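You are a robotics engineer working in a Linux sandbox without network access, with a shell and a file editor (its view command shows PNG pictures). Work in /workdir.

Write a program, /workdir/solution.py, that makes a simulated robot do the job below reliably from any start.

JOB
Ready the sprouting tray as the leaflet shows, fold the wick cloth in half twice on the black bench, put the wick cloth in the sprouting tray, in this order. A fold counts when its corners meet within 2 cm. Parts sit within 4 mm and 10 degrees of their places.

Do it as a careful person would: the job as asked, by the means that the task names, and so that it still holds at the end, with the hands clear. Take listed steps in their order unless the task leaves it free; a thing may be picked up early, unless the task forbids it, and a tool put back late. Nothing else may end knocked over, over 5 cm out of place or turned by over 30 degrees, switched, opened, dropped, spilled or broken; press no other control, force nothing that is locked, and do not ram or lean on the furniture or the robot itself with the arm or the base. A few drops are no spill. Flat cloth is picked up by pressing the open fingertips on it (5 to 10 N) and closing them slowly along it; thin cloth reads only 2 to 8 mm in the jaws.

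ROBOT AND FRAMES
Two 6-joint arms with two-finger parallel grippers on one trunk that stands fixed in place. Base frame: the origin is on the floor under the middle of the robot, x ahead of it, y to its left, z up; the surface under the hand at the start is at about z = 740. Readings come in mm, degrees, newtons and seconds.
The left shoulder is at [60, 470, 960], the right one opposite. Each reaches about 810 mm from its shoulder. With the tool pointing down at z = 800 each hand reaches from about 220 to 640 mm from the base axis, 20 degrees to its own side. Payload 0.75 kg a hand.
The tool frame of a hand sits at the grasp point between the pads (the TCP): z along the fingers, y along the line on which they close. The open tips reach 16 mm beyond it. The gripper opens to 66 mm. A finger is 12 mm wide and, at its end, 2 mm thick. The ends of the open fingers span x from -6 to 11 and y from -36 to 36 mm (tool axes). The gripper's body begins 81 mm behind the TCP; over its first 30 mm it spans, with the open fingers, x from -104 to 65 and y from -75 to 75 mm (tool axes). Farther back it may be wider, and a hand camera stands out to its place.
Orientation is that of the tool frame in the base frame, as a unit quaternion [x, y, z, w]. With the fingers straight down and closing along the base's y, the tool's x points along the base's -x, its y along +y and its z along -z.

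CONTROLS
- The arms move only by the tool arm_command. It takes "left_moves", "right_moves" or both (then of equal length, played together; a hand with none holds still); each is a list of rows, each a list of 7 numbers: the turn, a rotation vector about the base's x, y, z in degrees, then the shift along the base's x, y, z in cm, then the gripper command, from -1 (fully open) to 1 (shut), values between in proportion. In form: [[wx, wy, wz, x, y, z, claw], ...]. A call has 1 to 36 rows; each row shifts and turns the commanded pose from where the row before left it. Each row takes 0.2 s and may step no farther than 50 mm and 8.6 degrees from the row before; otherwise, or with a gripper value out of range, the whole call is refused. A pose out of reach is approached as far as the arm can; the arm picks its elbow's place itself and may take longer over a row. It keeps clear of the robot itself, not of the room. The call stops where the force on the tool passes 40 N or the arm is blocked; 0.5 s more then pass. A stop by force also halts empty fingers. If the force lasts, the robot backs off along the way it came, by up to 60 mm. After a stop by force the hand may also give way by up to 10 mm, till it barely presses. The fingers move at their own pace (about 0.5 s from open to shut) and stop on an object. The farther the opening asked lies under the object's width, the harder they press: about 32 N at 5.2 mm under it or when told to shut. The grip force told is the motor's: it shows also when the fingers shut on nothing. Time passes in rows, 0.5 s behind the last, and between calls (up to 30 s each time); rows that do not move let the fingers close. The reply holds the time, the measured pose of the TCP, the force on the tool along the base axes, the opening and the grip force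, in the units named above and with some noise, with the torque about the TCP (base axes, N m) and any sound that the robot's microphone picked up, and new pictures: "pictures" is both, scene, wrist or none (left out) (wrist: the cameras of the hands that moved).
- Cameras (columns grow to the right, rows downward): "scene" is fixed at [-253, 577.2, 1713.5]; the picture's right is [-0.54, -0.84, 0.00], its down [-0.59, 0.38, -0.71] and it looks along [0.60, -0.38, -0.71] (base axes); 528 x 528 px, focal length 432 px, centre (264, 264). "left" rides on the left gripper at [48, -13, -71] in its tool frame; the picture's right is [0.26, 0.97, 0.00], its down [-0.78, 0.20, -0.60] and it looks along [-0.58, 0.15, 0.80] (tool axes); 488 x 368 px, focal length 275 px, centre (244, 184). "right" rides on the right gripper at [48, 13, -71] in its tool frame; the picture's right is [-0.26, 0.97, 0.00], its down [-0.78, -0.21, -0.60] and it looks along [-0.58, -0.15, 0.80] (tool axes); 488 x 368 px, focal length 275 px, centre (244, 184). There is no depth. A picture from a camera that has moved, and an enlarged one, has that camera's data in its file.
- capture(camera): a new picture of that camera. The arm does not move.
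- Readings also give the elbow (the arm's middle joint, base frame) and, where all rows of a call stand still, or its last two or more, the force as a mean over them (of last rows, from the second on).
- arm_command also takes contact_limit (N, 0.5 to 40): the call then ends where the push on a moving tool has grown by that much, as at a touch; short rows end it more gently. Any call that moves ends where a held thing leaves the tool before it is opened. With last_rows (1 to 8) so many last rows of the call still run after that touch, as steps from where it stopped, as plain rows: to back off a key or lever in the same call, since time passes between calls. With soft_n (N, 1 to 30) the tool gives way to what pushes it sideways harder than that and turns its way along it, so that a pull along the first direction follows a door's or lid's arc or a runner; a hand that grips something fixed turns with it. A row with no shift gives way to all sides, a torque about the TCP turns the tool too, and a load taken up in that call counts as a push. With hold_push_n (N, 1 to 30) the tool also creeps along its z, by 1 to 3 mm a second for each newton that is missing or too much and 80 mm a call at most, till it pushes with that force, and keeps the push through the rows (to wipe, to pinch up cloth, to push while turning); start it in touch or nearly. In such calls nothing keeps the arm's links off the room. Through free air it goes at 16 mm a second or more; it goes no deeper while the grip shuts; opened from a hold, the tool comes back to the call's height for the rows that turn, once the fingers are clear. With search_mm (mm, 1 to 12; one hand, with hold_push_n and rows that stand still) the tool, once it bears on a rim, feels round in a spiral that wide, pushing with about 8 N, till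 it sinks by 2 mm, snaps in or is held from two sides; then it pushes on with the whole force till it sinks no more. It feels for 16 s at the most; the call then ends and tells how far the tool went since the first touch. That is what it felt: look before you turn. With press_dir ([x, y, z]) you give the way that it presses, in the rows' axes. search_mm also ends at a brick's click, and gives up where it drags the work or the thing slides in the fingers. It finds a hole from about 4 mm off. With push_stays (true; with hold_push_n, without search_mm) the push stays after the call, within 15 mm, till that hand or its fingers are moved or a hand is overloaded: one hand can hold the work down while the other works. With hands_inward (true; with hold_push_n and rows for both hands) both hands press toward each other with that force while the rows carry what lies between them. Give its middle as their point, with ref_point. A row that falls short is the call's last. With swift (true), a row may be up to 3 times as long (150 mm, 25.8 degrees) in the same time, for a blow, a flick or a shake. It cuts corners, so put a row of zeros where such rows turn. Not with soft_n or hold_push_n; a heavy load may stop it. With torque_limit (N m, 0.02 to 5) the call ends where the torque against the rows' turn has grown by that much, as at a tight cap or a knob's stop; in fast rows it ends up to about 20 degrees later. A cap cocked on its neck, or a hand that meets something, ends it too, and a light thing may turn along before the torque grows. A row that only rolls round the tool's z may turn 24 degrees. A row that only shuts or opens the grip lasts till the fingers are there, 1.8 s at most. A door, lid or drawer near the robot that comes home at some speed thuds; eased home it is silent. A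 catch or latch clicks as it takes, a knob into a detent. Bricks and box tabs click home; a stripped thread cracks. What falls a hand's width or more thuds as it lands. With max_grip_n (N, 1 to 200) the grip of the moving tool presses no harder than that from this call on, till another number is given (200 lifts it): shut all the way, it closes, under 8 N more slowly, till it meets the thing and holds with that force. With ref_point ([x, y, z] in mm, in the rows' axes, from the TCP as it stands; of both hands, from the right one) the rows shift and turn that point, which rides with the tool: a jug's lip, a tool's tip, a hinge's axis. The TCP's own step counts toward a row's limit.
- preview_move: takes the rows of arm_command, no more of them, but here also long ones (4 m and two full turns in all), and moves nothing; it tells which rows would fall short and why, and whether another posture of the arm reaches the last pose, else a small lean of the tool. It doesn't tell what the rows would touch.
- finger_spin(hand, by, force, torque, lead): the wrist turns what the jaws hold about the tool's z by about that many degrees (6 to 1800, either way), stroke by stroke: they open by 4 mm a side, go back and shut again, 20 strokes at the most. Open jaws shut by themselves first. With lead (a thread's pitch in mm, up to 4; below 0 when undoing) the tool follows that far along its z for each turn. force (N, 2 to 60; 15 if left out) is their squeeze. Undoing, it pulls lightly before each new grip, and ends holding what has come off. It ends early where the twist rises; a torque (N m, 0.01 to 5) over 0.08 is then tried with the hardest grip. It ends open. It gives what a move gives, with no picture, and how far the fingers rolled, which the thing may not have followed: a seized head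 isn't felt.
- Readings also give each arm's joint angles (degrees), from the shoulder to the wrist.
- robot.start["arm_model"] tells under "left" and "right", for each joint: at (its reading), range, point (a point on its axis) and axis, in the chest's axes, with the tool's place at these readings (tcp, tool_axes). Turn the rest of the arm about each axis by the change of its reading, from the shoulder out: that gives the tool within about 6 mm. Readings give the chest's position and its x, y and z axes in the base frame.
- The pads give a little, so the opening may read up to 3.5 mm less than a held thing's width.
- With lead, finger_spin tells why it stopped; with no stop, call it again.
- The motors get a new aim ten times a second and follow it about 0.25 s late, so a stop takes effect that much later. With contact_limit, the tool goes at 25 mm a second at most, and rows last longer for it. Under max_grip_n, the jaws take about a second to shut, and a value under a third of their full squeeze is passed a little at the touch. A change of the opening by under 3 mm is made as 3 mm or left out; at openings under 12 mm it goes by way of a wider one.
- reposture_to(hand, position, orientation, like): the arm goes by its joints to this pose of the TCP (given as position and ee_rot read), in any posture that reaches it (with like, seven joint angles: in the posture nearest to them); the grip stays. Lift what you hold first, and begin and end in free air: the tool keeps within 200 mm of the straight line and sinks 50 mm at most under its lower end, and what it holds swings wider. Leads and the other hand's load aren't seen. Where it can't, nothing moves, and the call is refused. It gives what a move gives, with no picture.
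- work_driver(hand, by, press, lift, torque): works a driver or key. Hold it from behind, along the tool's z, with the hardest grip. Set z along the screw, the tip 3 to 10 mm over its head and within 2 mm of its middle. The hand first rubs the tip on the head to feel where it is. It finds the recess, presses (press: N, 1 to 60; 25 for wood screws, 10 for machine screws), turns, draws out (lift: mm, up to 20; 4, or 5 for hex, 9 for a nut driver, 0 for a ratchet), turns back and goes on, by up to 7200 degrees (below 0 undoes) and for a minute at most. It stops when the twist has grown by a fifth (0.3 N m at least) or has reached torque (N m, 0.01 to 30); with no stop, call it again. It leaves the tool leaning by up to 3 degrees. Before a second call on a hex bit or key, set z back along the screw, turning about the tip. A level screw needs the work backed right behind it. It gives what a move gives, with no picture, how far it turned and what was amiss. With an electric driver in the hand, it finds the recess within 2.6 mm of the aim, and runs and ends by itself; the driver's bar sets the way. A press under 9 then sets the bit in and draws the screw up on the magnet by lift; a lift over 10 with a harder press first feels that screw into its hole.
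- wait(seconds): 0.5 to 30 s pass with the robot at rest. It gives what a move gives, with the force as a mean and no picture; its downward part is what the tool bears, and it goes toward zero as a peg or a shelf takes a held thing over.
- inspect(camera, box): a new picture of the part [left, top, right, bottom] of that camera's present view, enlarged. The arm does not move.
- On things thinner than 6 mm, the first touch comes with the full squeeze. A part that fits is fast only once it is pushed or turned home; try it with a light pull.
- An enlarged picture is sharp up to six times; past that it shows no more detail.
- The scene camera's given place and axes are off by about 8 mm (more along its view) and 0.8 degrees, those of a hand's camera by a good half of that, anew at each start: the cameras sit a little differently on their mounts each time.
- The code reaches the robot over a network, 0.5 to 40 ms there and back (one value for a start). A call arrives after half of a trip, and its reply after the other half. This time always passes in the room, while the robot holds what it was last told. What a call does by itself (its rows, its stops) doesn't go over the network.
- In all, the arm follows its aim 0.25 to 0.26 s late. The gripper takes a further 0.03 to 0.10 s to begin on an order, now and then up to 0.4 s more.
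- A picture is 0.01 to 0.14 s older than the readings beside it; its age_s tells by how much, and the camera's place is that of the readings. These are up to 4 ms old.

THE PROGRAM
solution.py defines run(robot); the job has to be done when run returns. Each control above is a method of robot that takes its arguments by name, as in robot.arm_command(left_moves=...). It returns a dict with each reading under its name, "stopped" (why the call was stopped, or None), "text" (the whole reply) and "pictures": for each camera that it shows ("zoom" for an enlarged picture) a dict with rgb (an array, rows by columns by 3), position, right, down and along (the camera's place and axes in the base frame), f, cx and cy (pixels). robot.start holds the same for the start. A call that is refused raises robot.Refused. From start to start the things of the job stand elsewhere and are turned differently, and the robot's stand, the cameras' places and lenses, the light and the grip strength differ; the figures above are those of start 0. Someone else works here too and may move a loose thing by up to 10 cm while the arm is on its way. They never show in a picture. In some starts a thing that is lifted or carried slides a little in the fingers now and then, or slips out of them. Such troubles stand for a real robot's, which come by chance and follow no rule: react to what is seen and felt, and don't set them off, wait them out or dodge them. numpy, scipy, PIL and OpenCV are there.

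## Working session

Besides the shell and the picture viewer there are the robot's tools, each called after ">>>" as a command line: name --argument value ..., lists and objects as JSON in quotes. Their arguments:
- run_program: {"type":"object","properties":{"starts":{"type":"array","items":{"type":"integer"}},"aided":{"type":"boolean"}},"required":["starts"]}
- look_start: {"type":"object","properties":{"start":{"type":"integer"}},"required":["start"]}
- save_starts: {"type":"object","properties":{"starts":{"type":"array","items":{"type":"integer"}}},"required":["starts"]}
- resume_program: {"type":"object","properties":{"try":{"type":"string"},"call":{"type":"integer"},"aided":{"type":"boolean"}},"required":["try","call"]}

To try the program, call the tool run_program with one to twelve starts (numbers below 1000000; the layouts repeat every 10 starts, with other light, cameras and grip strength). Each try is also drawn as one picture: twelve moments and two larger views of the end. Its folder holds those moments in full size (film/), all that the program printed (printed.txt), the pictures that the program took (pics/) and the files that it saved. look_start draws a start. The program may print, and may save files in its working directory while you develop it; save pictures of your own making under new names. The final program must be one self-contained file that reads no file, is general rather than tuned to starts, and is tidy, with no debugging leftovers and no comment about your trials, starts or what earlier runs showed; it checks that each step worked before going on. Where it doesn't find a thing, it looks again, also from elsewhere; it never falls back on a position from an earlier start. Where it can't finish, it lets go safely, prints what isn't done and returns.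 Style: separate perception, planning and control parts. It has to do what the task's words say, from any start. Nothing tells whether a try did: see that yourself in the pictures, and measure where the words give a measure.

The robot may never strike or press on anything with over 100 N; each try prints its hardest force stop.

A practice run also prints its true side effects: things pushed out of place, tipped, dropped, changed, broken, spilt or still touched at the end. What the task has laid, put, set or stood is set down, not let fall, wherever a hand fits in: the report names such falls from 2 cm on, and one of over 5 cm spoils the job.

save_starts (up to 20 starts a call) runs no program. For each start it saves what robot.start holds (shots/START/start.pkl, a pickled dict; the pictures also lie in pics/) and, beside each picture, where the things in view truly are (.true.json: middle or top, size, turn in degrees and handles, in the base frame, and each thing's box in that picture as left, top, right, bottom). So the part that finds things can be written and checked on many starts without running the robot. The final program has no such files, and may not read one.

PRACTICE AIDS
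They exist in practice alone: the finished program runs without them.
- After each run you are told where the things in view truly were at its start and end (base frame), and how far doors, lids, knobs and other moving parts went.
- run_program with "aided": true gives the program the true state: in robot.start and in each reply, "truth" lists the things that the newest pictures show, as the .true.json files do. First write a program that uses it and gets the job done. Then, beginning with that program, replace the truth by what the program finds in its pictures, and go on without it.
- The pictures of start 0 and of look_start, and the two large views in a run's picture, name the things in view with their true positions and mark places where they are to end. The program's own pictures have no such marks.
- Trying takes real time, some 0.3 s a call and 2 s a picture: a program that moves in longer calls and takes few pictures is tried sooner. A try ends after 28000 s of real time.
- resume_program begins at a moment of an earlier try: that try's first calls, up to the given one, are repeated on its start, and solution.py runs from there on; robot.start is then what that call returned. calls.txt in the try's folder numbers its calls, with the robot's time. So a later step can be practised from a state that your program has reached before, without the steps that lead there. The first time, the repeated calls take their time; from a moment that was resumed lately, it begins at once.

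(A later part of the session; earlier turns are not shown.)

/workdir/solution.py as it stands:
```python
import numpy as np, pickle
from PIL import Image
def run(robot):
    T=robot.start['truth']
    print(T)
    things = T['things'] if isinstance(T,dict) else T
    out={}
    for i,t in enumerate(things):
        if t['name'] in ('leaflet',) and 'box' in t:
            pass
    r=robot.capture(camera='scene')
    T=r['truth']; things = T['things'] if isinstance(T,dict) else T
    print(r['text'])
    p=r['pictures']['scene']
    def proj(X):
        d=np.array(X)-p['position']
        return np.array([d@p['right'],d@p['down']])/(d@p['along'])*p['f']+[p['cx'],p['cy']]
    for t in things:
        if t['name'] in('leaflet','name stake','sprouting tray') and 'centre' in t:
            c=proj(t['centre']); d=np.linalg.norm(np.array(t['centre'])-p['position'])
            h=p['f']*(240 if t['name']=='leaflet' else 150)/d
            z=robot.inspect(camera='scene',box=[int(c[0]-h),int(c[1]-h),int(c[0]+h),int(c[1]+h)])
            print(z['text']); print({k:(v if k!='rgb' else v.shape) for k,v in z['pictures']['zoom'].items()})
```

>>> run_program --starts '[1,5]' --aided true

```text
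start 1: the program ran to its end; ended at 0 s after 4 calls; force stops 0; side effects: none; picture: runs/002_start1/film.png
truly, at the start (base frame, mm): sprouting tray middle [538.0, -418.0, 753.0], turned -73.0 degrees; drip feeder middle [732.0, 249.0, 789.0], turned -91.0 degrees; dial thermometer middle [540.0, 253.0, 769.0], turned -91.0 degrees; name stake middle [636.0, 251.0, 774.0], turned -91.0 degrees; moisture meter middle [588.0, 252.0, 769.0], turned -91.0 degrees; drip feeder middle [684.0, 250.0, 789.0], turned -91.0 degrees; wick cloth middle [486.0, -56.0, 740.0], its own corners [[325.0, 97.0, 741.0], [333.0, -206.0, 741.0], [637.0, -203.0, 741.0], [629.0, 99.0, 741.0]], 100% lying open; sprouting tray top [517.0, -424.0, 744.0], turned -73.0 degrees; leaflet middle [821.0, -281.0, 873.0], turned -89.0 degrees
truly, at the end (base frame, mm): sprouting tray middle [538.0, -418.0, 753.0], turned -73.0 degrees; drip feeder middle [732.0, 249.0, 789.0], turned -91.0 degrees; dial thermometer middle [540.0, 253.0, 769.0], turned -91.0 degrees; name stake middle [636.0, 251.0, 774.0], turned -91.0 degrees; moisture meter middle [588.0, 252.0, 769.0], turned -91.0 degrees; drip feeder middle [684.0, 250.0, 789.0], turned -91.0 degrees; wick cloth middle [486.0, -56.0, 740.0], its own corners [[325.0, 97.0, 741.0], [333.0, -206.0, 741.0], [637.0, -203.0, 741.0], [629.0, 99.0, 741.0]], 100% lying open; sprouting tray top [517.0, -424.0, 744.0], turned -73.0 degrees; leaflet middle [821.0, -281.0, 873.0], turned -89.0 degrees
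[{'name': 'sprouting tray', 'centre': [538.0, -418.0, 753.0], 'size': [220.0, 263.0, 26.0], 'yaw': -73.0, 'tilt': 0, 'foot_top_z': [740.0, 766.0]}, {'name': 'drip feeder', 'centre': [732.0, 249.0, 789.0], 'size': [32.0, 32.0, 86.0], 'yaw': -91.0, 'tilt': 0, 'foot_top_z': [746.0, 832.0]}, {'name': 'dial thermometer', 'centre': [540.0, 253.0, 769.0], 'size': [30.0, 30.0, 46.0], 'yaw': -91.0, 'tilt': 0, 'foot_top_z': [746.0, 792.0]}, {'name': 'name stake', 'centre': [636.0, 251.0, 774.0], 'size': [30.0, 14.0, 56.0], 'yaw': -91.0, 'tilt': 0, 'foot_top_z': [746.0, 802.0]}, {'name': 'moisture meter', 'centre': [588.0, 252.0, 769.0], 'size': [30.0, 30.0, 46.0], 'yaw': -91.0, 'tilt': 0, 'foot_top_z': [746.0, 792.0]}, {'name': 'drip feeder', 'centre': [684.0, 250.0, 789.0], 'size': [32.0, 32.0, 86.0], 'yaw': -91.0, 'tilt': 0, 'foot_top_z': [746.0, 832.0]}, {'name': 'wick cloth', 'centre': [486.0, -56.0, 740.0], 'corners': [[325.0, 97.0, 741.0], [333.0, -206.0, 741.0], [637.0, -203.0, 741.0], [629.0, 99.0, 741.0]], 'top_z': 742.0, 'own_corners': [[325.0, 97.0, 741.0], [333.0, -206.0, 741.0], [637.0, -203.0, 741.0], [629.0, 99.0, 741.0]], 'lies_open': 1.0}, {'name': 'sprouting tray', 'top': [517.0, -424.0, 744.0], 'size': [210.0, 210.0], 'yaw': -73.0}, {'name': 'leaflet', 'centre': [821.0, -281.0, 873.0], 'size': [420.0, 193.0, 265.0], 'yaw': -89.0, 'tilt': 0, 'foot_top_z': [740.0, 1005.0]}]
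taken
4.98 times; it has an f, cx and cy of its own
{'position': array([  22.1, -827.4, 2183.7]), 'right': array([ 0.7793, -0.6266,  0.    ]), 'down': array([-0.5122, -0.637 , -0.5761]), 'along': array([ 0.361 ,  0.449 , -0.8174]), 'f': 2780.8, 'cx': 5.0, 'cy': -274.0, 'age_s': 0.025, 'rgb': (528, 528, 3)}
5.93 times; it has an f, cx and cy of its own
{'position': array([  22.1, -827.4, 2183.7]), 'right': array([ 0.7793, -0.6266,  0.    ]), 'down': array([-0.5122, -0.637 , -0.5761]), 'along': array([ 0.361 ,  0.449 , -0.8174]), 'f': 3312.0, 'cx': 617.0, 'cy': 605.1, 'age_s': 0.022, 'rgb': (528, 528, 3)}
3.22 times; it has an f, cx and cy of its own
{'position': array([  22.1, -827.4, 2183.7]), 'right': array([ 0.7793, -0.6266,  0.    ]), 'down': array([-0.5122, -0.637 , -0.5761]), 'along': array([ 0.361 ,  0.449 , -0.8174]), 'f': 1797.4, 'cx': -48.3, 'cy': 267.2, 'age_s': 0.028, 'rgb': (528, 528, 3)}

start 5: the program ran to its end; ended at 0 s after 3 calls; force stops 0; side effects: none; picture: runs/002_start5/film.png
truly, at the start (base frame, mm): sprouting tray middle [540.0, -443.0, 753.0], turned -70.0 degrees; drip feeder middle [694.0, 289.0, 789.0], turned -73.0 degrees; dial thermometer middle [510.0, 231.0, 769.0], turned -73.0 degrees; name stake middle [602.0, 260.0, 774.0], turned -73.0 degrees; moisture meter middle [556.0, 246.0, 769.0], turned -73.0 degrees; drip feeder middle [648.0, 274.0, 789.0], turned -73.0 degrees; wick cloth middle [486.0, -56.0, 740.0], its own corners [[325.0, 97.0, 741.0], [333.0, -205.0, 741.0], [637.0, -203.0, 741.0], [629.0, 100.0, 741.0]], 100% lying open; black bench top [615.0, -95.0, 740.0], turned -90.0 degrees; sprouting tray top [519.0, -450.0, 744.0], turned -70.0 degrees; socket block middle [602.0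, 260.0, 753.0], turned -73.0 degrees
truly, at the end (base frame, mm): sprouting tray middle [540.0, -443.0, 753.0], turned -70.0 degrees; drip feeder middle [694.0, 289.0, 789.0], turned -73.0 degrees; dial thermometer middle [510.0, 231.0, 769.0], turned -73.0 degrees; name stake middle [602.0, 260.0, 774.0], turned -73.0 degrees; moisture meter middle [556.0, 246.0, 769.0], turned -73.0 degrees; drip feeder middle [648.0, 274.0, 789.0], turned -73.0 degrees; wick cloth middle [486.0, -56.0, 740.0], its own corners [[325.0, 97.0, 741.0], [333.0, -205.0, 741.0], [637.0, -203.0, 741.0], [629.0, 100.0, 741.0]], 100% lying open; black bench top [615.0, -95.0, 740.0], turned -90.0 degrees; sprouting tray top [519.0, -450.0, 744.0], turned -70.0 degrees; socket block middle [602.0, 260.0, 753.0], turned -73.0 degrees
[{'name': 'sprouting tray', 'centre': [540.0, -443.0, 753.0], 'size': [220.0, 263.0, 26.0], 'yaw': -70.0, 'tilt': 0, 'foot_top_z': [740.0, 766.0]}, {'name': 'drip feeder', 'centre': [694.0, 289.0, 789.0], 'size': [32.0, 32.0, 86.0], 'yaw': -73.0, 'tilt': 0, 'foot_top_z': [746.0, 832.0]}, {'name': 'dial thermometer', 'centre': [510.0, 231.0, 769.0], 'size': [30.0, 30.0, 46.0], 'yaw': -73.0, 'tilt': 0, 'foot_top_z': [746.0, 792.0]}, {'name': 'name stake', 'centre': [602.0, 260.0, 774.0], 'size': [30.0, 14.0, 56.0], 'yaw': -73.0, 'tilt': 0, 'foot_top_z': [746.0, 802.0]}, {'name': 'moisture meter', 'centre': [556.0, 246.0, 769.0], 'size': [30.0, 30.0, 46.0], 'yaw': -73.0, 'tilt': 0, 'foot_top_z': [746.0, 792.0]}, {'name': 'drip feeder', 'centre': [648.0, 274.0, 789.0], 'size': [32.0, 32.0, 86.0], 'yaw': -73.0, 'tilt': 0, 'foot_top_z': [746.0, 832.0]}, {'name': 'wick cloth', 'centre': [486.0, -56.0, 740.0], 'corners': [[325.0, 97.0, 741.0], [333.0, -205.0, 741.0],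 [637.0, -203.0, 741.0], [629.0, 100.0, 741.0]], 'top_z': 742.0, 'own_corners': [[325.0, 97.0, 741.0], [333.0, -205.0, 741.0], [637.0, -203.0, 741.0], [629.0, 100.0, 741.0]], 'lies_open': 1.0}, {'name': 'black bench', 'top': [615.0, -95.0, 740.0], 'size': [1090.0, 680.0], 'yaw': -90.0}, {'name': 'sprouting tray', 'top': [519.0, -450.0, 744.0], 'size': [210.0, 210.0], 'yaw': -70.0}, {'name': 'socket block', 'centre': [602.0, 260.0, 753.0], 'size': [48.0, 240.0, 26.0], 'yaw': -73.0, 'tilt': 0, 'foot_top_z': [740.0, 766.0]}]
taken
5.13 times; it has an f, cx and cy of its own
{'position': array([  39. ,  704.6, 2112.2]), 'right': array([-0.8653, -0.5013,  0.    ]), 'down': array([-0.4232,  0.7303, -0.5362]), 'along': array([ 0.2688, -0.464 , -0.8441]), 'f': 3244.6, 'cx': 12.8, 'cy': 840.7, 'age_s': 0.128, 'rgb': (528, 528, 3)}
4.22 times; it has an f, cx and cy of its own
{'position': array([  39. ,  704.6, 2112.2]), 'right': array([-0.8653, -0.5013,  0.    ]), 'down': array([-0.4232,  0.7303, -0.5362]), 'along': array([ 0.2688, -0.464 , -0.8441]), 'f': 2673.5, 'cx': 739.2, 'cy': -12.7, 'age_s': 0.111, 'rgb': (528, 528, 3)}
```

```bash
cd /workdir; ls -R runs/002_start1; cat runs/002_start1/calls.txt; python3 -c "
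import cv2,glob,numpy as np
f=sorted(glob.glob('runs/002_start1/pics/*zoom*.png'))+sorted(glob.glob('runs/002_start5/pics/*zoom*.png'))
print(f)
ims=[cv2.imread(x) for x in f]
cv2.imwrite('view/a.png',np.vstack([np.hstack(ims[:3]),np.hstack(ims[3:]+[ims[0]*0])]))
cv2.imwrite('view/b.png',cv2.resize(ims[2],None,fx=2.5,fy=2.5,interpolation=cv2.INTER_CUBIC))
"
```

```text
runs/002_start1:
calls.txt
film
film.png
pics
printed.txt
solution.py

runs/002_start1/film:
00_0s.png
01_0s.png
02_0s.png
03_0s.png
04_0s.png
05_0s.png
06_0s.png
07_0s.png
08_0s.png
09_0s.png
10_0s.png
11_0s.png

runs/002_start1/pics:
000_left.json
000_left.png
000_right.json
000_right.png
000_scene.json
000_scene.png
001_scene.json
001_scene.png
002_zoom.json
002_zoom.png
003_zoom.json
003_zoom.png
004_zoom.json
004_zoom.png
1 0.1 s capture
2 0.1 s inspect
3 0.2 s inspect
4 0.2 s inspect
['runs/002_start1/pics/002_zoom.png', 'runs/002_start1/pics/003_zoom.png', 'runs/002_start1/pics/004_zoom.png', 'runs/002_start5/pics/002_zoom.png', 'runs/002_start5/pics/003_zoom.png']
```

View /workdir/view/a.png

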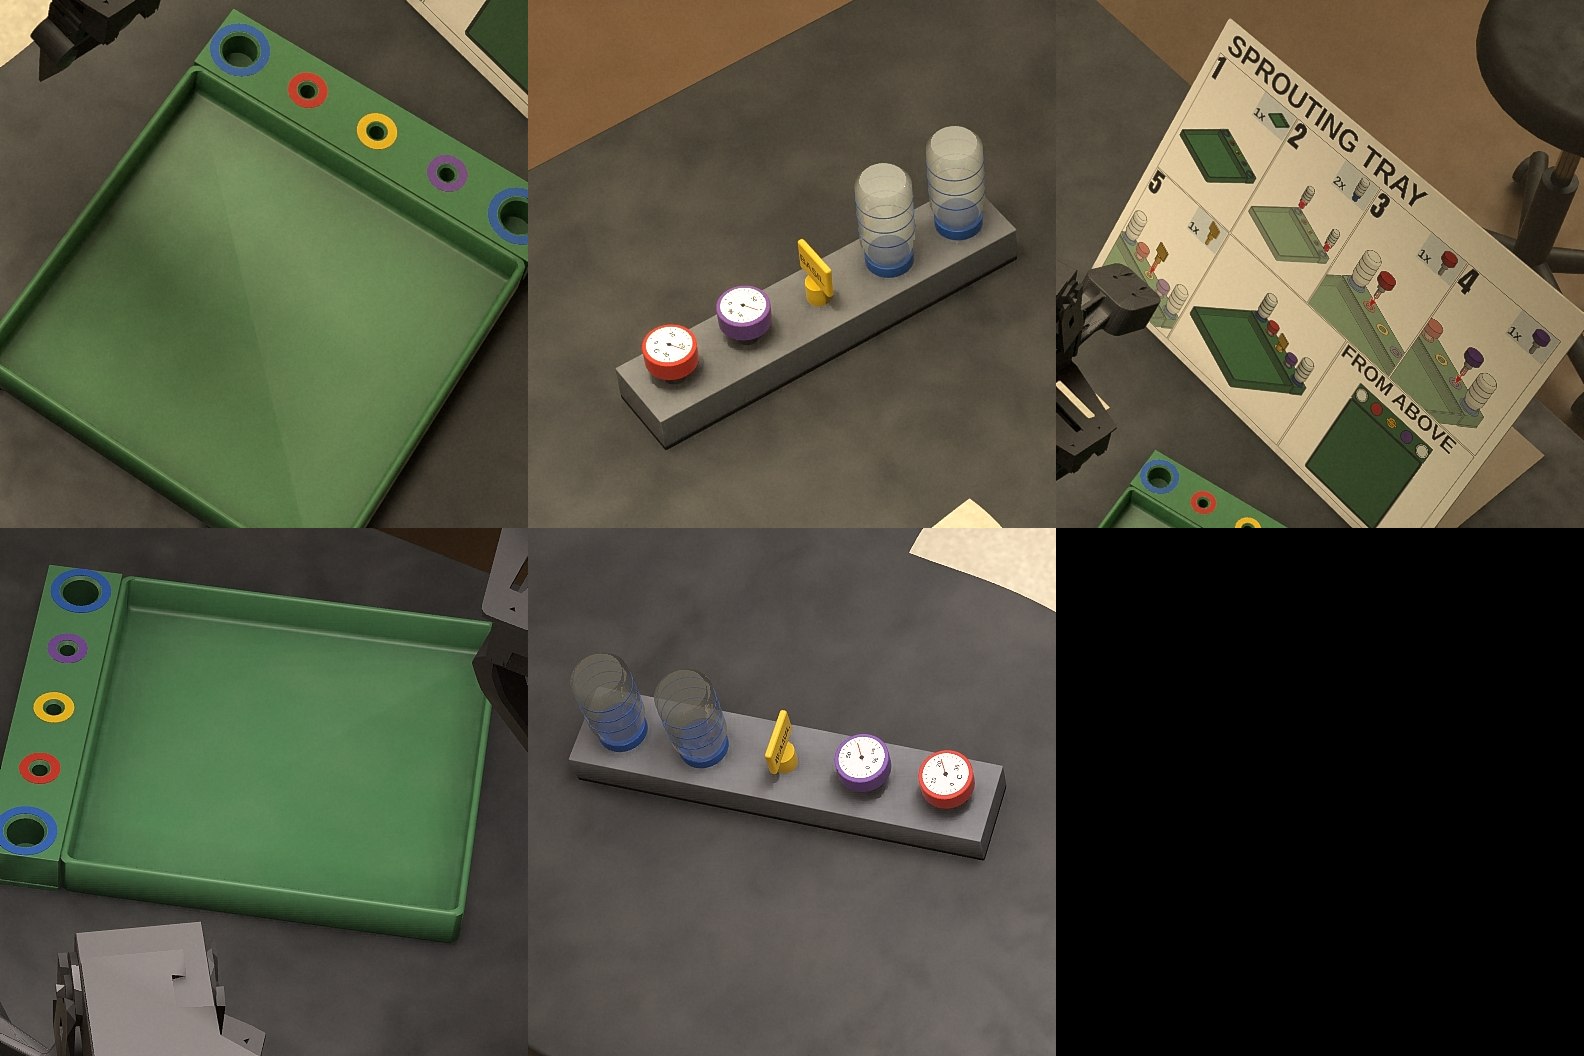

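```bash
cd /workdir; cat > dev/base.py <<'EOF'
import numpy as np, pickle, os, time
from scipy.spatial.transform import Rotation as Rot
np.set_printoptions(precision=1, suppress=True, linewidth=200)
LOG=[]
def tool_R(az, tilt, roll=0):
    R0=np.diag([-1.,1,-1])
    return Rot.from_euler('z',az,degrees=True).as_matrix()@Rot.from_euler('y',-tilt,degrees=True).as_matrix()@R0@Rot.from_euler('z',roll,degrees=True).as_matrix()
class Bot:
    def __init__(s,robot):
        s.r=robot; s.last=dict(robot.start); s.grip={'left':-1,'right':-1}; LOG.append(('start',{},robot.start))
    def call(s,name,**k):
        o=getattr(s.r,name)(**k); s.last.update(o); LOG.append((name,k,o)); return o
    def pose(s,h):
        return np.array(s.last[h+'_position']), Rot.from_quat(s.last[h+'_ee_rot']).as_matrix()
    def rows(s,h,p,R,step=30,ang=6,n=None):
        p0,R0=s.pose(h)
        d=np.array(p)-p0; w=Rot.from_matrix(R@R0.T).as_rotvec(degrees=True)
        n=n or int(max(1,np.ceil(np.linalg.norm(d)/step),np.ceil(np.linalg.norm(w)/ang)))
        return [[*(w/n),*(d/n/10),s.grip[h]]]*n
    def go(s,h,p,R,step=30,ang=6,**k):
        rows=s.rows(h,p,R,step,ang)
        for i in range(0,len(rows),36):
            o=s.call('arm_command',**{h+'_moves':[[float(x) for x in r] for r in rows[i:i+36]]},**k)
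        return o
    def err(s,h,p,R):
        p0,R0=s.pose(h)
        return p0-p, Rot.from_matrix(R0@R.T).as_rotvec(degrees=True)
def things(o):
    d={}
    for t in o.get('truth',[]):
        n=t['name']+(' top' if 'top' in t else '')
        while n in d: n+='2'
        d[n]=t
    return d
def save():
    pickle.dump(LOG,open('log.pkl','wb'))
EOF
cat > dev/e1.py <<'EOF'
def run(robot):
    b=Bot(robot); T=things(robot.start)
    print(os.getcwd(), os.listdir('.'))
    h='right'
    for i in range(3):
        o=b.call('arm_command',right_moves=[[0,0,0,0,0,0,-1]]); print(b.pose(h)[0])
    print(o['text'])
    L=np.array(T['leaflet']['centre'])
    p=np.array([L[0]-290,L[1],1010.]); R=tool_R(0,25)
    for i in range(3):
        o=b.go(h,p,R); print(b.err(h,p,R),o['stopped'],o[h+'_ft_force'])
    b.call('capture',camera='right')
    for bx in ([0,0,244,184],[244,0,488,184],[0,150,244,334],[244,150,488,334]):
        b.call('inspect',camera='right',box=bx)
    for d in ([0,0,1],[0,0,1],[0,0,-1],[0,0,-1],[.2,0,0],[.2,0,0],[.2,0,0],[-.2,0,0],[-.2,0,0],[0,.2,0],[0,.2,0],[0,.2,0],[0,-.2,0],[0,-.2,0]):
        p0=b.pose(h)[0]
        o=b.call('arm_command',right_moves=[[0,0,0,*d,-1]]); print(d,b.pose(h)[0]-p0,o['time_s'],o[h+'_ft_force'])
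    o=b.call('preview_move',right_moves=[[0,0,0,40,0,0,-1]]); print(o['text'], o.keys())
    save()
EOF
cat dev/base.py dev/e1.py > solution.py
```

```text
(no output)
```

>>> run_program --starts '[1]' --aided true

```text
start 1: the program ran to its end; ended at 15 s after 26 calls; force stops 0; side effects: none; picture: runs/003_start1/film.png
truly, at the start (base frame, mm): sprouting tray middle [538.0, -418.0, 753.0], turned -73.0 degrees; drip feeder middle [732.0, 249.0, 789.0], turned -91.0 degrees; dial thermometer middle [540.0, 253.0, 769.0], turned -91.0 degrees; name stake middle [636.0, 251.0, 774.0], turned -91.0 degrees; moisture meter middle [588.0, 252.0, 769.0], turned -91.0 degrees; drip feeder middle [684.0, 250.0, 789.0], turned -91.0 degrees; wick cloth middle [486.0, -56.0, 740.0], its own corners [[325.0, 97.0, 741.0], [333.0, -206.0, 741.0], [637.0, -203.0, 741.0], [629.0, 99.0, 741.0]], 100% lying open; sprouting tray top [517.0, -424.0, 744.0], turned -73.0 degrees; leaflet middle [821.0, -281.0, 873.0], turned -89.0 degrees
truly, at the end (base frame, mm): sprouting tray middle [538.0, -418.0, 753.0], turned -73.0 degrees; drip feeder middle [732.0, 249.0, 789.0], turned -91.0 degrees; dial thermometer middle [540.0, 253.0, 769.0], turned -91.0 degrees; name stake middle [636.0, 251.0, 774.0], turned -91.0 degrees; moisture meter middle [588.0, 252.0, 769.0], turned -91.0 degrees; drip feeder middle [684.0, 250.0, 789.0], turned -91.0 degrees; wick cloth middle [486.0, -56.0, 740.0], its own corners [[325.0, 97.0, 741.0], [333.0, -206.0, 741.0], [637.0, -203.0, 741.0], [629.0, 99.0, 741.0]], 100% lying open; sprouting tray top [517.0, -424.0, 744.0], turned -73.0 degrees; leaflet middle [821.0, -281.0, 873.0], turned -89.0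 degrees
/workdir/runs/003_start1 ['.link', 'solution.py', 'printed.txt', 'pics']
[ 438.9 -298.7 1011.1]
[ 439.  -298.7 1011.2]
[ 439.  -298.7 1011.2]
time_s: 2.2
left_position: [370.9, 656.2, 1026.8]
left_ee_rot: [-0.001, 1.0, -0.006, -0.011]
left_ft_force: [-0.5, -0.5, -1.1]
left_mean force: [0.1, 0.06, -0.14]
left_wrist_torque: [0.05, -0.04, -0.01]
left_width: 66.0
left_gripper_force: 0.0
left_joint angles: [-30.9, 1.9, 0.0, 94.1, -0.1, 85.6, -30.8]
left_elbow: [119.9, 506.0, 1258.1]
right_position: [439.0, -298.7, 1011.2]
right_ee_rot: [-0.001, 1.0, -0.005, -0.012]
right_ft_force: [-3.7, -1.7, -1.7]
right_mean force: [-3.62, -1.65, -1.74]
right_wrist_torque: [0.06, -0.1, 0.01]
right_width: 66.0
right_gripper_force: 0.1
right_joint angles: [24.3, 12.4, 0.0, 83.2, 0.0, 85.9, 24.1]
right_elbow: [171.9, -420.2, 1239.9]
right joints allow a turn about the tool's z of: [150.0, -200.0]
chest position: [-0.1, 0.0, 960.2]
chest axes: [[1.0, 0.0, 0.0], [0.0, 1.0, 0.0], [0.0, 0.0, 1.0]]
(array([ 0.5, -2.8,  2.6]), array([ 0.3, -0.4,  0.4])) None [1.2, -0.5, 4.1]
(array([ 0.2,  0.6, -2. ]), array([-0.1, -0.4, -0.2])) None [0.3, -0.6, 2.1]
(array([-2.4,  0.6, -3.6]), array([-0.1,  0.5, -0.1])) None [-5.8, -2.7, -2.5]
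[0, 0, 1] [-0.8 -0.3  6.6] 6.0 [-5.9, -4.6, -3.2]
[0, 0, 1] [0.3 0.  8.5] 6.8 [-5.1, -2.8, -4.5]
[0, 0, -1] [3.  1.5 1.4] 7.5 [0.3, -0.7, 2.0]
[0, 0, -1] [ 0.8  0.7 -8.3] 8.2 [1.4, 0.9, 3.6]
[0.2, 0, 0] [ 0.4  0.1 -1. ] 8.9 [0.2, 0.4, 2.9]
[0.2, 0, 0] [ 0.3  0.2 -5.7] 9.6 [-7.1, -3.3, -3.0]
[0.2, 0, 0] [ 1.5  0.5 -1.7] 10.3 [-9.1, -4.2, -2.7]
[-0.2, 0, 0] [0.4 0.2 0. ] 11.1 [0.4, 0.9, 0.1]
[-0.2, 0, 0] [-0.6  0.1 -1.3] 11.8 [7.3, 5.4, 1.5]
[0, 0.2, 0] [-0.2 -0.1 -0.2] 12.5 [2.1, 0.4, -0.1]
[0, 0.2, 0] [-0.2  0.1 -0.1] 13.2 [1.4, -0.7, -0.4]
[0, 0.2, 0] [-1.2  1.6  0. ] 13.9 [-4.2, -3.3, -2.6]
[0, -0.2, 0] [0.  0.  0.2] 14.6 [0.4, -0.3, -1.0]
[0, -0.2, 0] [0.5 0.3 0.2] 15.4 [4.5, 2.3, 2.0]
right hand would fall short: row 1 (row 1: the arm is stretched; short by 265.0 mm and 0.0 degrees; no clear posture reaches the last pose from here) dict_keys(['stopped', 'text', 'right hand would fall short', 'truth', 'pictures'])
```

```bash
cd /workdir; cat > dev/mont.py <<'EOF'
import sys,cv2,glob,numpy as np,os
# usage: mont.py out cols scale files...
out,cols,sc=sys.argv[1],int(sys.argv[2]),float(sys.argv[3])
fs=sys.argv[4:]
ims=[]
for f in fs:
    im=cv2.imread(f); im=cv2.resize(im,None,fx=sc,fy=sc,interpolation=cv2.INTER_AREA if sc<1 else cv2.INTER_CUBIC)
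    cv2.putText(im,os.path.basename(f)[:-4],(3,14),0,.5,(0,255,255),1); ims.append(im)
H=max(i.shape[0] for i in ims); W=max(i.shape[1] for i in ims)
ims=[cv2.copyMakeBorder(i,0,H-i.shape[0],0,W-i.shape[1],0) for i in ims]
while len(ims)%cols: ims.append(ims[0]*0)
cv2.imwrite('/workdir/view/'+out+'.png',np.vstack([np.hstack(ims[i:i+cols]) for i in range(0,len(ims),cols)]))
EOF
python3 dev/mont.py a 3 1 runs/003_start1/pics/00[1-9]*.png; python3 -c "
import cv2; im=cv2.imread('view/a.png'); cv2.imwrite('view/a.png',im[::-1,::-1])"
```

```text
(no output)
```

View /workdir/view/a.png

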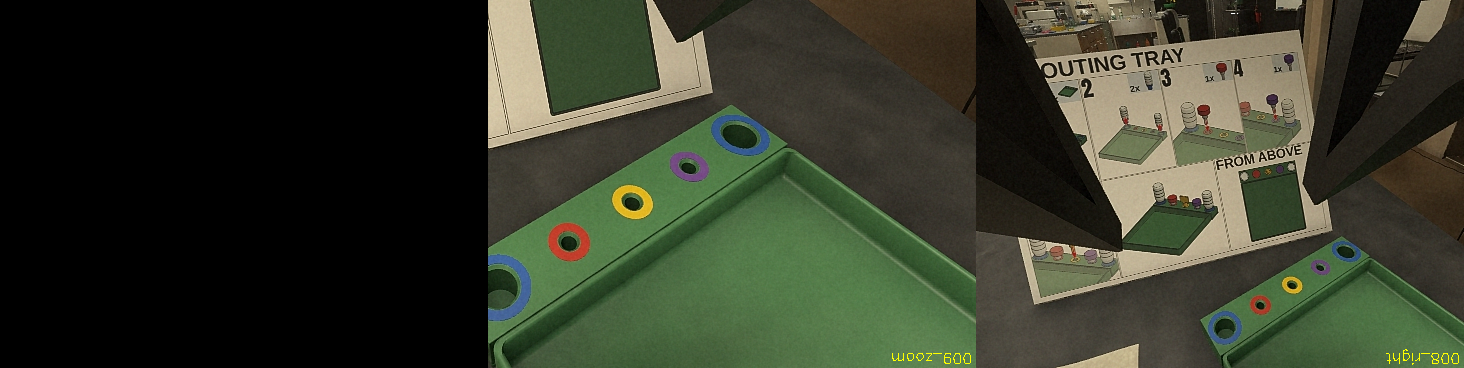

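```bash
cd /workdir; python3 dev/mont.py a 2 1.6 runs/003_start1/pics/01[1-2]*.png; python3 -c "
import cv2; im=cv2.imread('view/a.png'); cv2.imwrite('view/a.png',im[::-1,::-1])"
```

```text
(no output)
```

View /workdir/view/a.png

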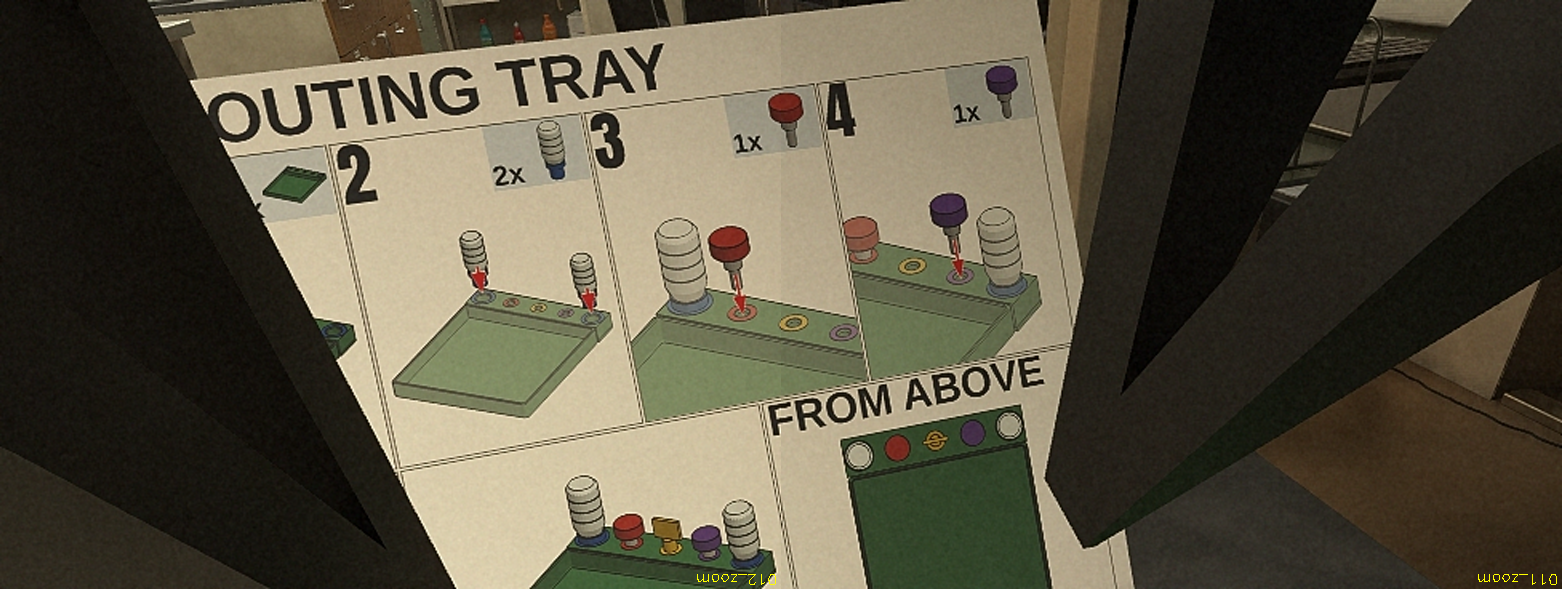

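```bash
cd /workdir; cat > dev/kin.py <<'EOF'
import numpy as np
from scipy.spatial.transform import Rotation as Rot
def rv(v): return Rot.from_rotvec(v).as_matrix()
class Kin:
    J=[0,1,3,4,5,6]
    def __init__(s,start,h):
        m=start['arm_model'][h]
        s.q0=np.array(m['at'])[s.J]; s.pt=np.array(m['point'])[s.J]+np.array([0,0,960.]); s.ax=np.array(m['axis'])[s.J]
        s.ax/=np.linalg.norm(s.ax,axis=1)[:,None]
        s.p0=np.array(m['tcp'])+[0,0,960.]; s.R0=Rot.from_matrix(np.array(m['tool_axes']).T).as_matrix()
        s.rng=np.array(m['range'])[s.J]
    def fk(s,q,jac=False):
        R=np.eye(3); t=np.zeros(3); A=[];P=[]
        for i in range(6):
            A.append(R@s.ax[i]); P.append(R@s.pt[i]+t)
            Ri=rv(s.ax[i]*np.radians(q[i]-s.q0[i]))
            t=t+R@(s.pt[i]-Ri@s.pt[i]); R=R@Ri
        p=R@s.p0+t; Rt=R@s.R0
        if jac:
            A=np.array(A);P=np.array(P)
            return p,Rt,np.vstack([np.cross(A,p-P).T,A.T])
        return p,Rt
    def ik(s,p,R,q):
        q=np.array(q,float)
        for _ in range(50):
            pp,RR,J=s.fk(q,True)
            e=np.r_[p-pp,200*Rot.from_matrix(R@RR.T).as_rotvec()]
            if np.abs(e).max()<1e-3: break
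            J=J*np.array([1,1,1,200,200,200])[:,None]
            d=np.degrees(np.linalg.solve(J.T@J+25*np.eye(6),J.T@e)); q+=d*min(1,15/np.abs(d).max())
        return q,np.abs(e).max()
EOF
cat > dev/a1.py <<'EOF'
import pickle,sys; from kin import *
np.set_printoptions(precision=2, suppress=True, linewidth=200)
L=pickle.load(open(sys.argv[1]+'/log.pkl','rb')); h=sys.argv[2]
st=L[0][2]; K=Kin(st,h)
pc,Rc=K.fk(K.q0); qc=K.q0
for n,k,o in L[1:]:
    if n!='arm_command': continue
    for r in k.get(h+'_moves',[]):
        pc=pc+10*np.array(r[3:6]); Rc=rv(np.radians(r[:3]))@Rc
    q=np.array(o[h+'_joint angles'])[K.J]
    p,R=K.fk(q); pm=np.array(o[h+'_position']); Rm=Rot.from_quat(o[h+'_ee_rot']).as_matrix()
    qc,e=K.ik(pc,Rc,qc); qm,e=K.ik(pm,Rm,q)
    print(pm-p, 'cmd-meas',pc-pm,'dq',qc-q,'F',o[h+'_ft_force'])
EOF
cd dev; python3 a1.py ../runs/003_start1 right
```

```text
[-0.11 -0.2  -0.17] cmd-meas [0.8 0.4 0. ] dq [ 0.01  0.    0.03 -0.05 -0.24  0.01] F [-4.5, -2.4, -1.4]
[-0.15  0.12 -0.07] cmd-meas [ 0.7  0.4 -0.1] dq [ 0.01  0.    0.03  0.05 -0.24  0.01] F [-2.7, -2.2, -2.4]
[-0.15  0.12 -0.07] cmd-meas [ 0.7  0.4 -0.1] dq [ 0.01  0.    0.03  0.05 -0.24  0.01] F [-3.7, -1.7, -1.7]
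[ 0.2   0.2  -0.08] cmd-meas [ 0.2  3.2 -2.7] dq [ 0.46  0.6  -0.38 -0.38  0.16  0.86] F [1.2, -0.5, 4.1]
[-0.24  0.14 -0.15] cmd-meas [-0.   2.6 -0.7] dq [ 0.32  0.56 -0.8   0.04  0.88  0.25] F [0.3, -0.6, 2.1]
[-0.03  0.53  0.04] cmd-meas [2.4 2.  2.9] dq [ 0.11  0.57 -1.42  0.19  0.9  -0.2 ] F [-5.8, -2.7, -2.5]
[-0.13  0.36  0.12] cmd-meas [3.2 2.3 6.3] dq [ 0.11  0.32 -1.58  0.1   0.77 -0.14] F [-5.9, -4.6, -3.2]
[-0.46  0.37  0.42] cmd-meas [2.9 2.3 7.8] dq [ 0.11  0.13 -1.63  0.19  0.86 -0.27] F [-5.1, -2.8, -4.5]
[-0.55 -0.03 -0.07] cmd-meas [-0.1  0.8 -3.6] dq [ 0.11  0.32  0.12 -0.    0.07  0.06] F [0.3, -0.7, 2.0]
[0.01 0.22 0.3 ] cmd-meas [-0.9  0.1 -5.3] dq [ 0.11  0.37  0.28 -0.11  0.    0.4 ] F [1.4, 0.9, 3.6]
[0.13 0.1  0.58] cmd-meas [ 0.7  0.  -4.3] dq [-0.    0.62 -0.34 -0.05  0.33  0.23] F [0.2, 0.4, 2.9]
[-0.05  0.06  0.21] cmd-meas [ 2.4 -0.2  1.4] dq [-0.12  0.37 -0.85  0.02  0.47  0.06] F [-7.1, -3.3, -3.0]
[ 0.02 -0.1  -0.4 ] cmd-meas [ 2.9 -0.7  3.1] dq [-0.23  0.33 -0.98  0.09  0.51 -0.11] F [-9.1, -4.2, -2.7]
[-0.   -0.11 -0.15] cmd-meas [ 0.5 -0.9  3.1] dq [-0.12 -0.13 -0.35  0.02  0.37  0.06] F [0.4, 0.9, 0.1]
[-0.17  0.16 -0.28] cmd-meas [-0.9 -1.   4.4] dq [-0.   -0.48 -0.04 -0.05  0.33  0.23] F [7.3, 5.4, 1.5]
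[-0.1   0.24 -0.36] cmd-meas [-0.7  1.1  4.6] dq [ 0.23 -0.3  -0.29 -0.13  0.36  0.47] F [2.1, 0.4, -0.1]
[-0.1  -0.23 -0.53] cmd-meas [-0.5  3.   4.7] dq [ 0.37 -0.13 -0.55 -0.12  0.49  0.61] F [1.4, -0.7, -0.4]
[ 0.12 -0.49 -0.35] cmd-meas [0.7 3.4 4.7] dq [ 0.3   0.05 -0.81 -0.1   0.43  0.55] F [-4.2, -3.3, -2.6]
[ 0.12 -0.49 -0.15] cmd-meas [0.7 1.4 4.5] dq [ 0.07 -0.13 -0.55 -0.02  0.29  0.31] F [0.4, -0.3, -1.0]
[ 0.08 -0.54 -0.19] cmd-meas [ 0.2 -0.9  4.3] dq [-0.17 -0.3  -0.29  0.07  0.36  0.07] F [4.5, 2.3, 2.0]
```

```bash
cd /workdir; cat >> dev/base.py <<'EOF'
class Bot2(Bot):
    def __init__(s,robot):
        super().__init__(robot); s.cmd={h:s.pose(h) for h in('left','right')}
    def to(s,h,p,R,step=35,ang=7,n=None,**k):
        p0,R0=s.cmd[h]
        d=np.array(p)-p0; w=Rot.from_matrix(R@R0.T).as_rotvec(degrees=True)
        n=n or int(max(1,np.ceil(np.linalg.norm(d)/step),np.ceil(np.linalg.norm(w)/ang)))
        rows=[[float(x) for x in [*(w/n),*(d/n/10),s.grip[h]]]]*n
        for i in range(0,n,36):
            o=s.call('arm_command',**{h+'_moves':rows[i:i+36]},**k)
        s.cmd[h]=(np.array(p,float),R)
        if o['stopped']: print('stopped',o['stopped']); s.cmd[h]=s.pose(h)
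        return o
    def jaw(s,h,g,**k):
        s.grip[h]=g
        return s.call('arm_command',**{h+'_moves':[[0,0,0,0,0,0,g]]*2},**k)
EOF
cat > dev/e2.py <<'EOF'
def run(robot):
    b=Bot2(robot); T=things(robot.start)
    rng=np.random.default_rng(0)
    t=T['sprouting tray']; a=np.radians(t['yaw']+90); f=np.array([np.cos(a),np.sin(a),0])
    S=np.array(t['centre'])+110*f; S[2]=766
    rk=np.array(T['name stake']['centre']); rk[2]=766
    for h,C in(('right',S),('left',rk)):
        sh=np.array([60,470 if h=='left' else -470,960])
        az0=np.degrees(np.arctan2(*(C-sh)[1::-1]))
        for i in range(22 if h=='right' else 10):
            az=az0+rng.uniform(-35,35); tilt=rng.uniform(-5,35); roll=rng.uniform(-25,25)
            R=tool_R(az,tilt,roll)
            if i%2: 
                dirv=R@np.array([-.35,0,.93]); p=C-dirv*rng.uniform(120,190)
            else:
                dirv=R@np.array([0.1,0,1]); p=C-dirv*rng.uniform(110,160)
            o=b.to(h,p,R,pictures='wrist'); 
        b.to(h,C+[-200,0,200],tool_R(az0,0))
        for g in(-1,0,1):
            b.jaw(h,g,pictures='wrist')
            b.call('inspect',camera=h,box=[130,80,358,252])
        b.jaw(h,-1)
    save()
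EOF
cat dev/base.py dev/e2.py > solution.py
```

```text
(no output)
```

>>> run_program --starts '[0]' --aided true

```text
start 0: the program ran to its end; ended at 67 s after 48 calls; force stops 0; side effects: none; picture: runs/004_start0/film.png
truly, at the start (base frame, mm): sprouting tray middle [499.0, -375.0, 753.0], turned -83.0 degrees; drip feeder middle [655.0, 222.0, 789.0], turned -88.0 degrees; dial thermometer middle [463.0, 215.0, 769.0], turned -88.0 degrees; name stake middle [559.0, 219.0, 774.0], turned -88.0 degrees; moisture meter middle [511.0, 217.0, 769.0], turned -88.0 degrees; drip feeder middle [607.0, 220.0, 789.0], turned -88.0 degrees; wick cloth middle [486.0, -56.0, 740.0], its own corners [[325.0, 97.0, 741.0], [333.0, -206.0, 741.0], [637.0, -203.0, 741.0], [629.0, 99.0, 741.0]], 100% lying open; black bench top [615.0, -95.0, 740.0], turned -90.0 degrees; sprouting tray top [477.0, -378.0, 744.0], turned -83.0 degrees; leaflet middle [811.0, -233.0, 873.0], turned -82.0 degrees
truly, at the end (base frame, mm): sprouting tray middle [499.0, -375.0, 753.0], turned -83.0 degrees; drip feeder middle [655.0, 222.0, 789.0], turned -88.0 degrees; dial thermometer middle [463.0, 215.0, 769.0], turned -88.0 degrees; drip feeder middle [607.0, 220.0, 789.0], turned -88.0 degrees; wick cloth middle [486.0, -56.0, 740.0], its own corners [[325.0, 97.0, 741.0], [333.0, -206.0, 741.0], [637.0, -203.0, 741.0], [629.0, 99.0, 741.0]], 100% lying open; black bench top [615.0, -95.0, 740.0], turned -90.0 degrees; sprouting tray top [477.0, -378.0, 744.0], turned -83.0 degrees; socket block middle [559.0, 219.0, 753.0], turned -88.0 degrees; leaflet middle [811.0, -233.0, 873.0], turned -82.0 degrees
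```

```bash
cd /workdir; ls runs/004_start0/pics/*.png | wc -l; python3 dev/mont.py a 4 0.8 $(ls runs/004_start0/pics/*.png | sed -n '4,7p;26,31p;32,37p')
```

```text
47
```

View /workdir/view/a.png

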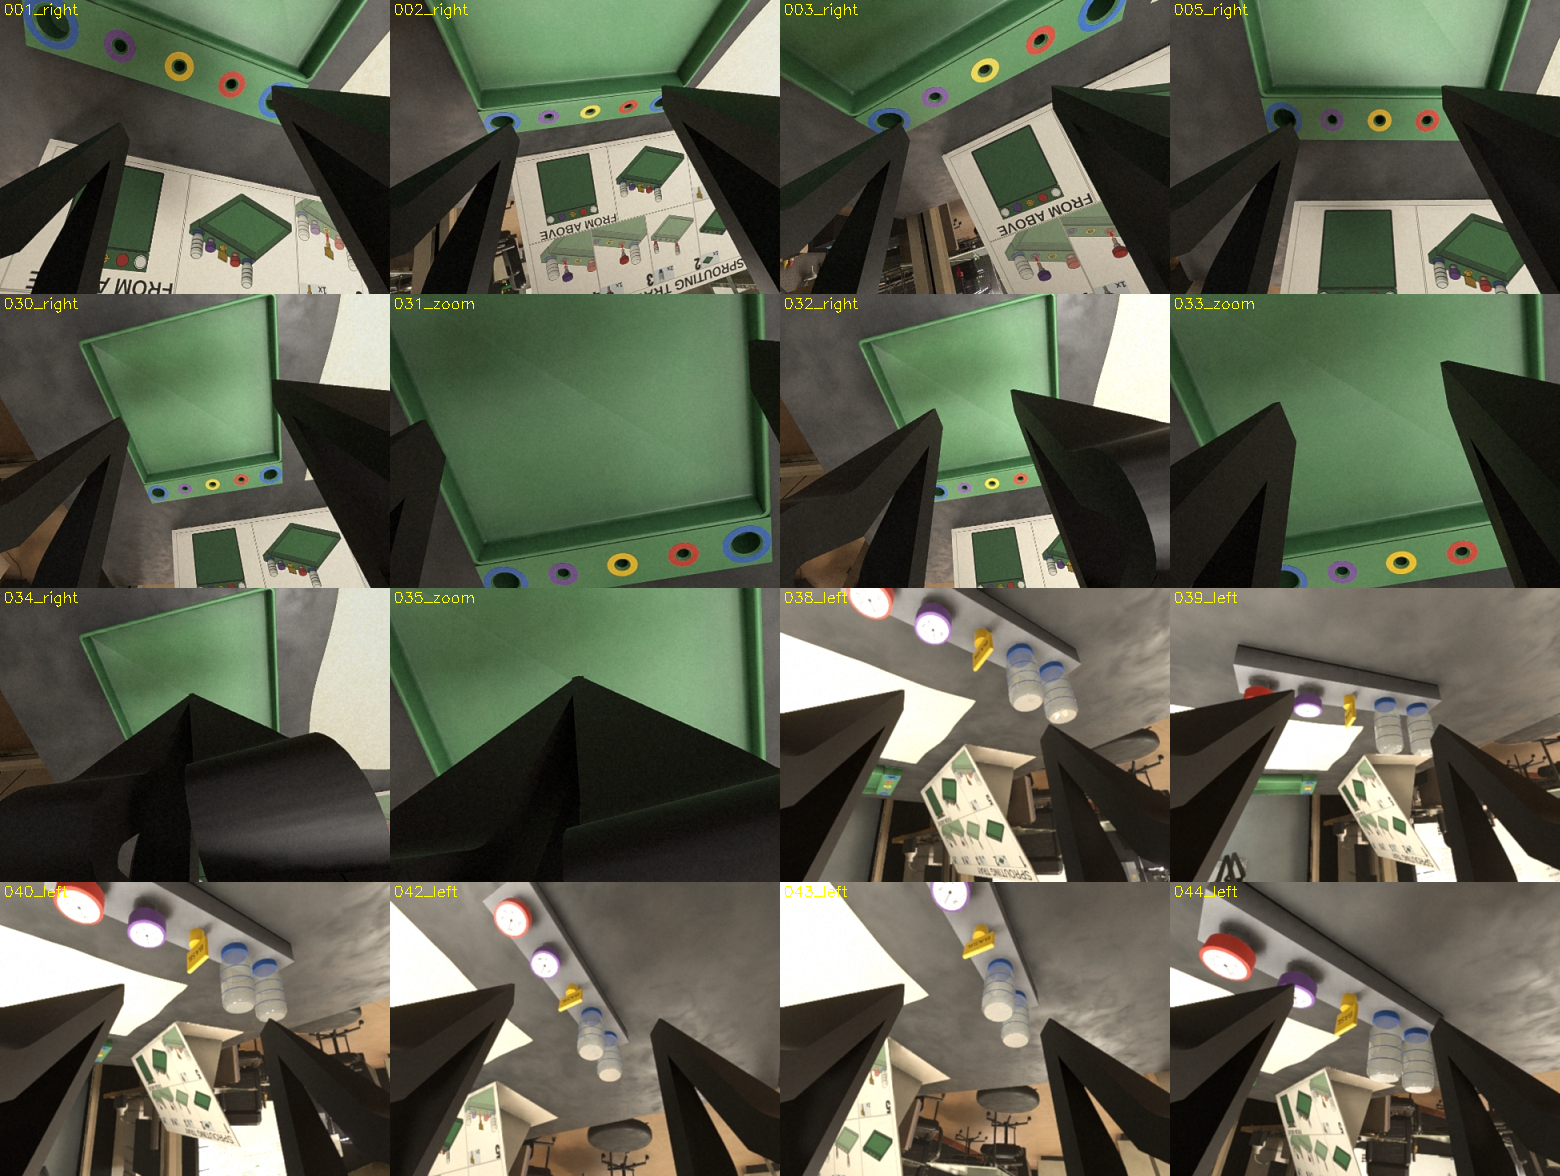

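```bash
cd /workdir; cat > dev/cam.py <<'EOF'
import numpy as np, json, cv2
def load(png):
    j=json.load(open(png[:-4]+'.json')); p={k:np.array(v) if isinstance(v,list) else v for k,v in j.items()}
    p['rgb']=cv2.imread(png)[:,:,::-1].copy(); return p
def proj(p,X):
    d=np.asarray(X,float)-p['position']; z=d@p['along']
    return np.stack([d@p['right']/z*p['f']+p['cx'],d@p['down']/z*p['f']+p['cy']],-1)
def rect(p,O,u,v,ur,vr,s):
    U,V=np.meshgrid(np.arange(ur[0],ur[1],1/s),np.arange(vr[0],vr[1],1/s))
    m=proj(p,O+U[...,None]*u+V[...,None]*v).astype(np.float32)
    return cv2.remap(p['rgb'],m[...,0]-.5,m[...,1]-.5,cv2.INTER_CUBIC)
EOF
cat > dev/a2.py <<'EOF'
from cam import *
def grid(im,s,ur,vr):
    for u in range(int(np.ceil(ur[0]/10))*10,ur[1],10):
        x=int((u-ur[0])*s); cv2.line(im,(x,0),(x,8),(255,255,255),1)
        if u%20==0: cv2.putText(im,str(u),(x-10,22),0,.4,(255,255,255),1)
    for v in range(int(np.ceil(vr[0]/10))*10,vr[1],10):
        y=int((v-vr[0])*s); cv2.line(im,(0,y),(8,y),(255,255,255),1); cv2.putText(im,str(v),(10,y+4),0,.4,(255,255,255),1)
    return im
p=load('../runs/002_start5/pics/002_zoom.png'); a=np.radians(20); f=np.array([np.cos(a),np.sin(a),0]); r=np.array([np.sin(a),-np.cos(a),0])
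O=np.array([540,-443,766.])+110*f
A=rect(p,O,r,-f,(-150,150),(-50,70),5)
p=load('../runs/002_start1/pics/003_zoom.png'); a=np.radians(-1); f=np.array([np.cos(a),np.sin(a),0]); r=np.array([np.sin(a),-np.cos(a),0])
B=rect(p,np.array([636,251,766.]),f,np.array([0,0,-1.]),(-150,150),(-110,40),5)
cv2.imwrite('../view/a.png',np.vstack([grid(A,5,(-150,150),(-50,70)),grid(B,5,(-150,150),(-110,40))])[:,:,::-1])
EOF
cd dev; python3 a2.py
```

```text
(no output)
```

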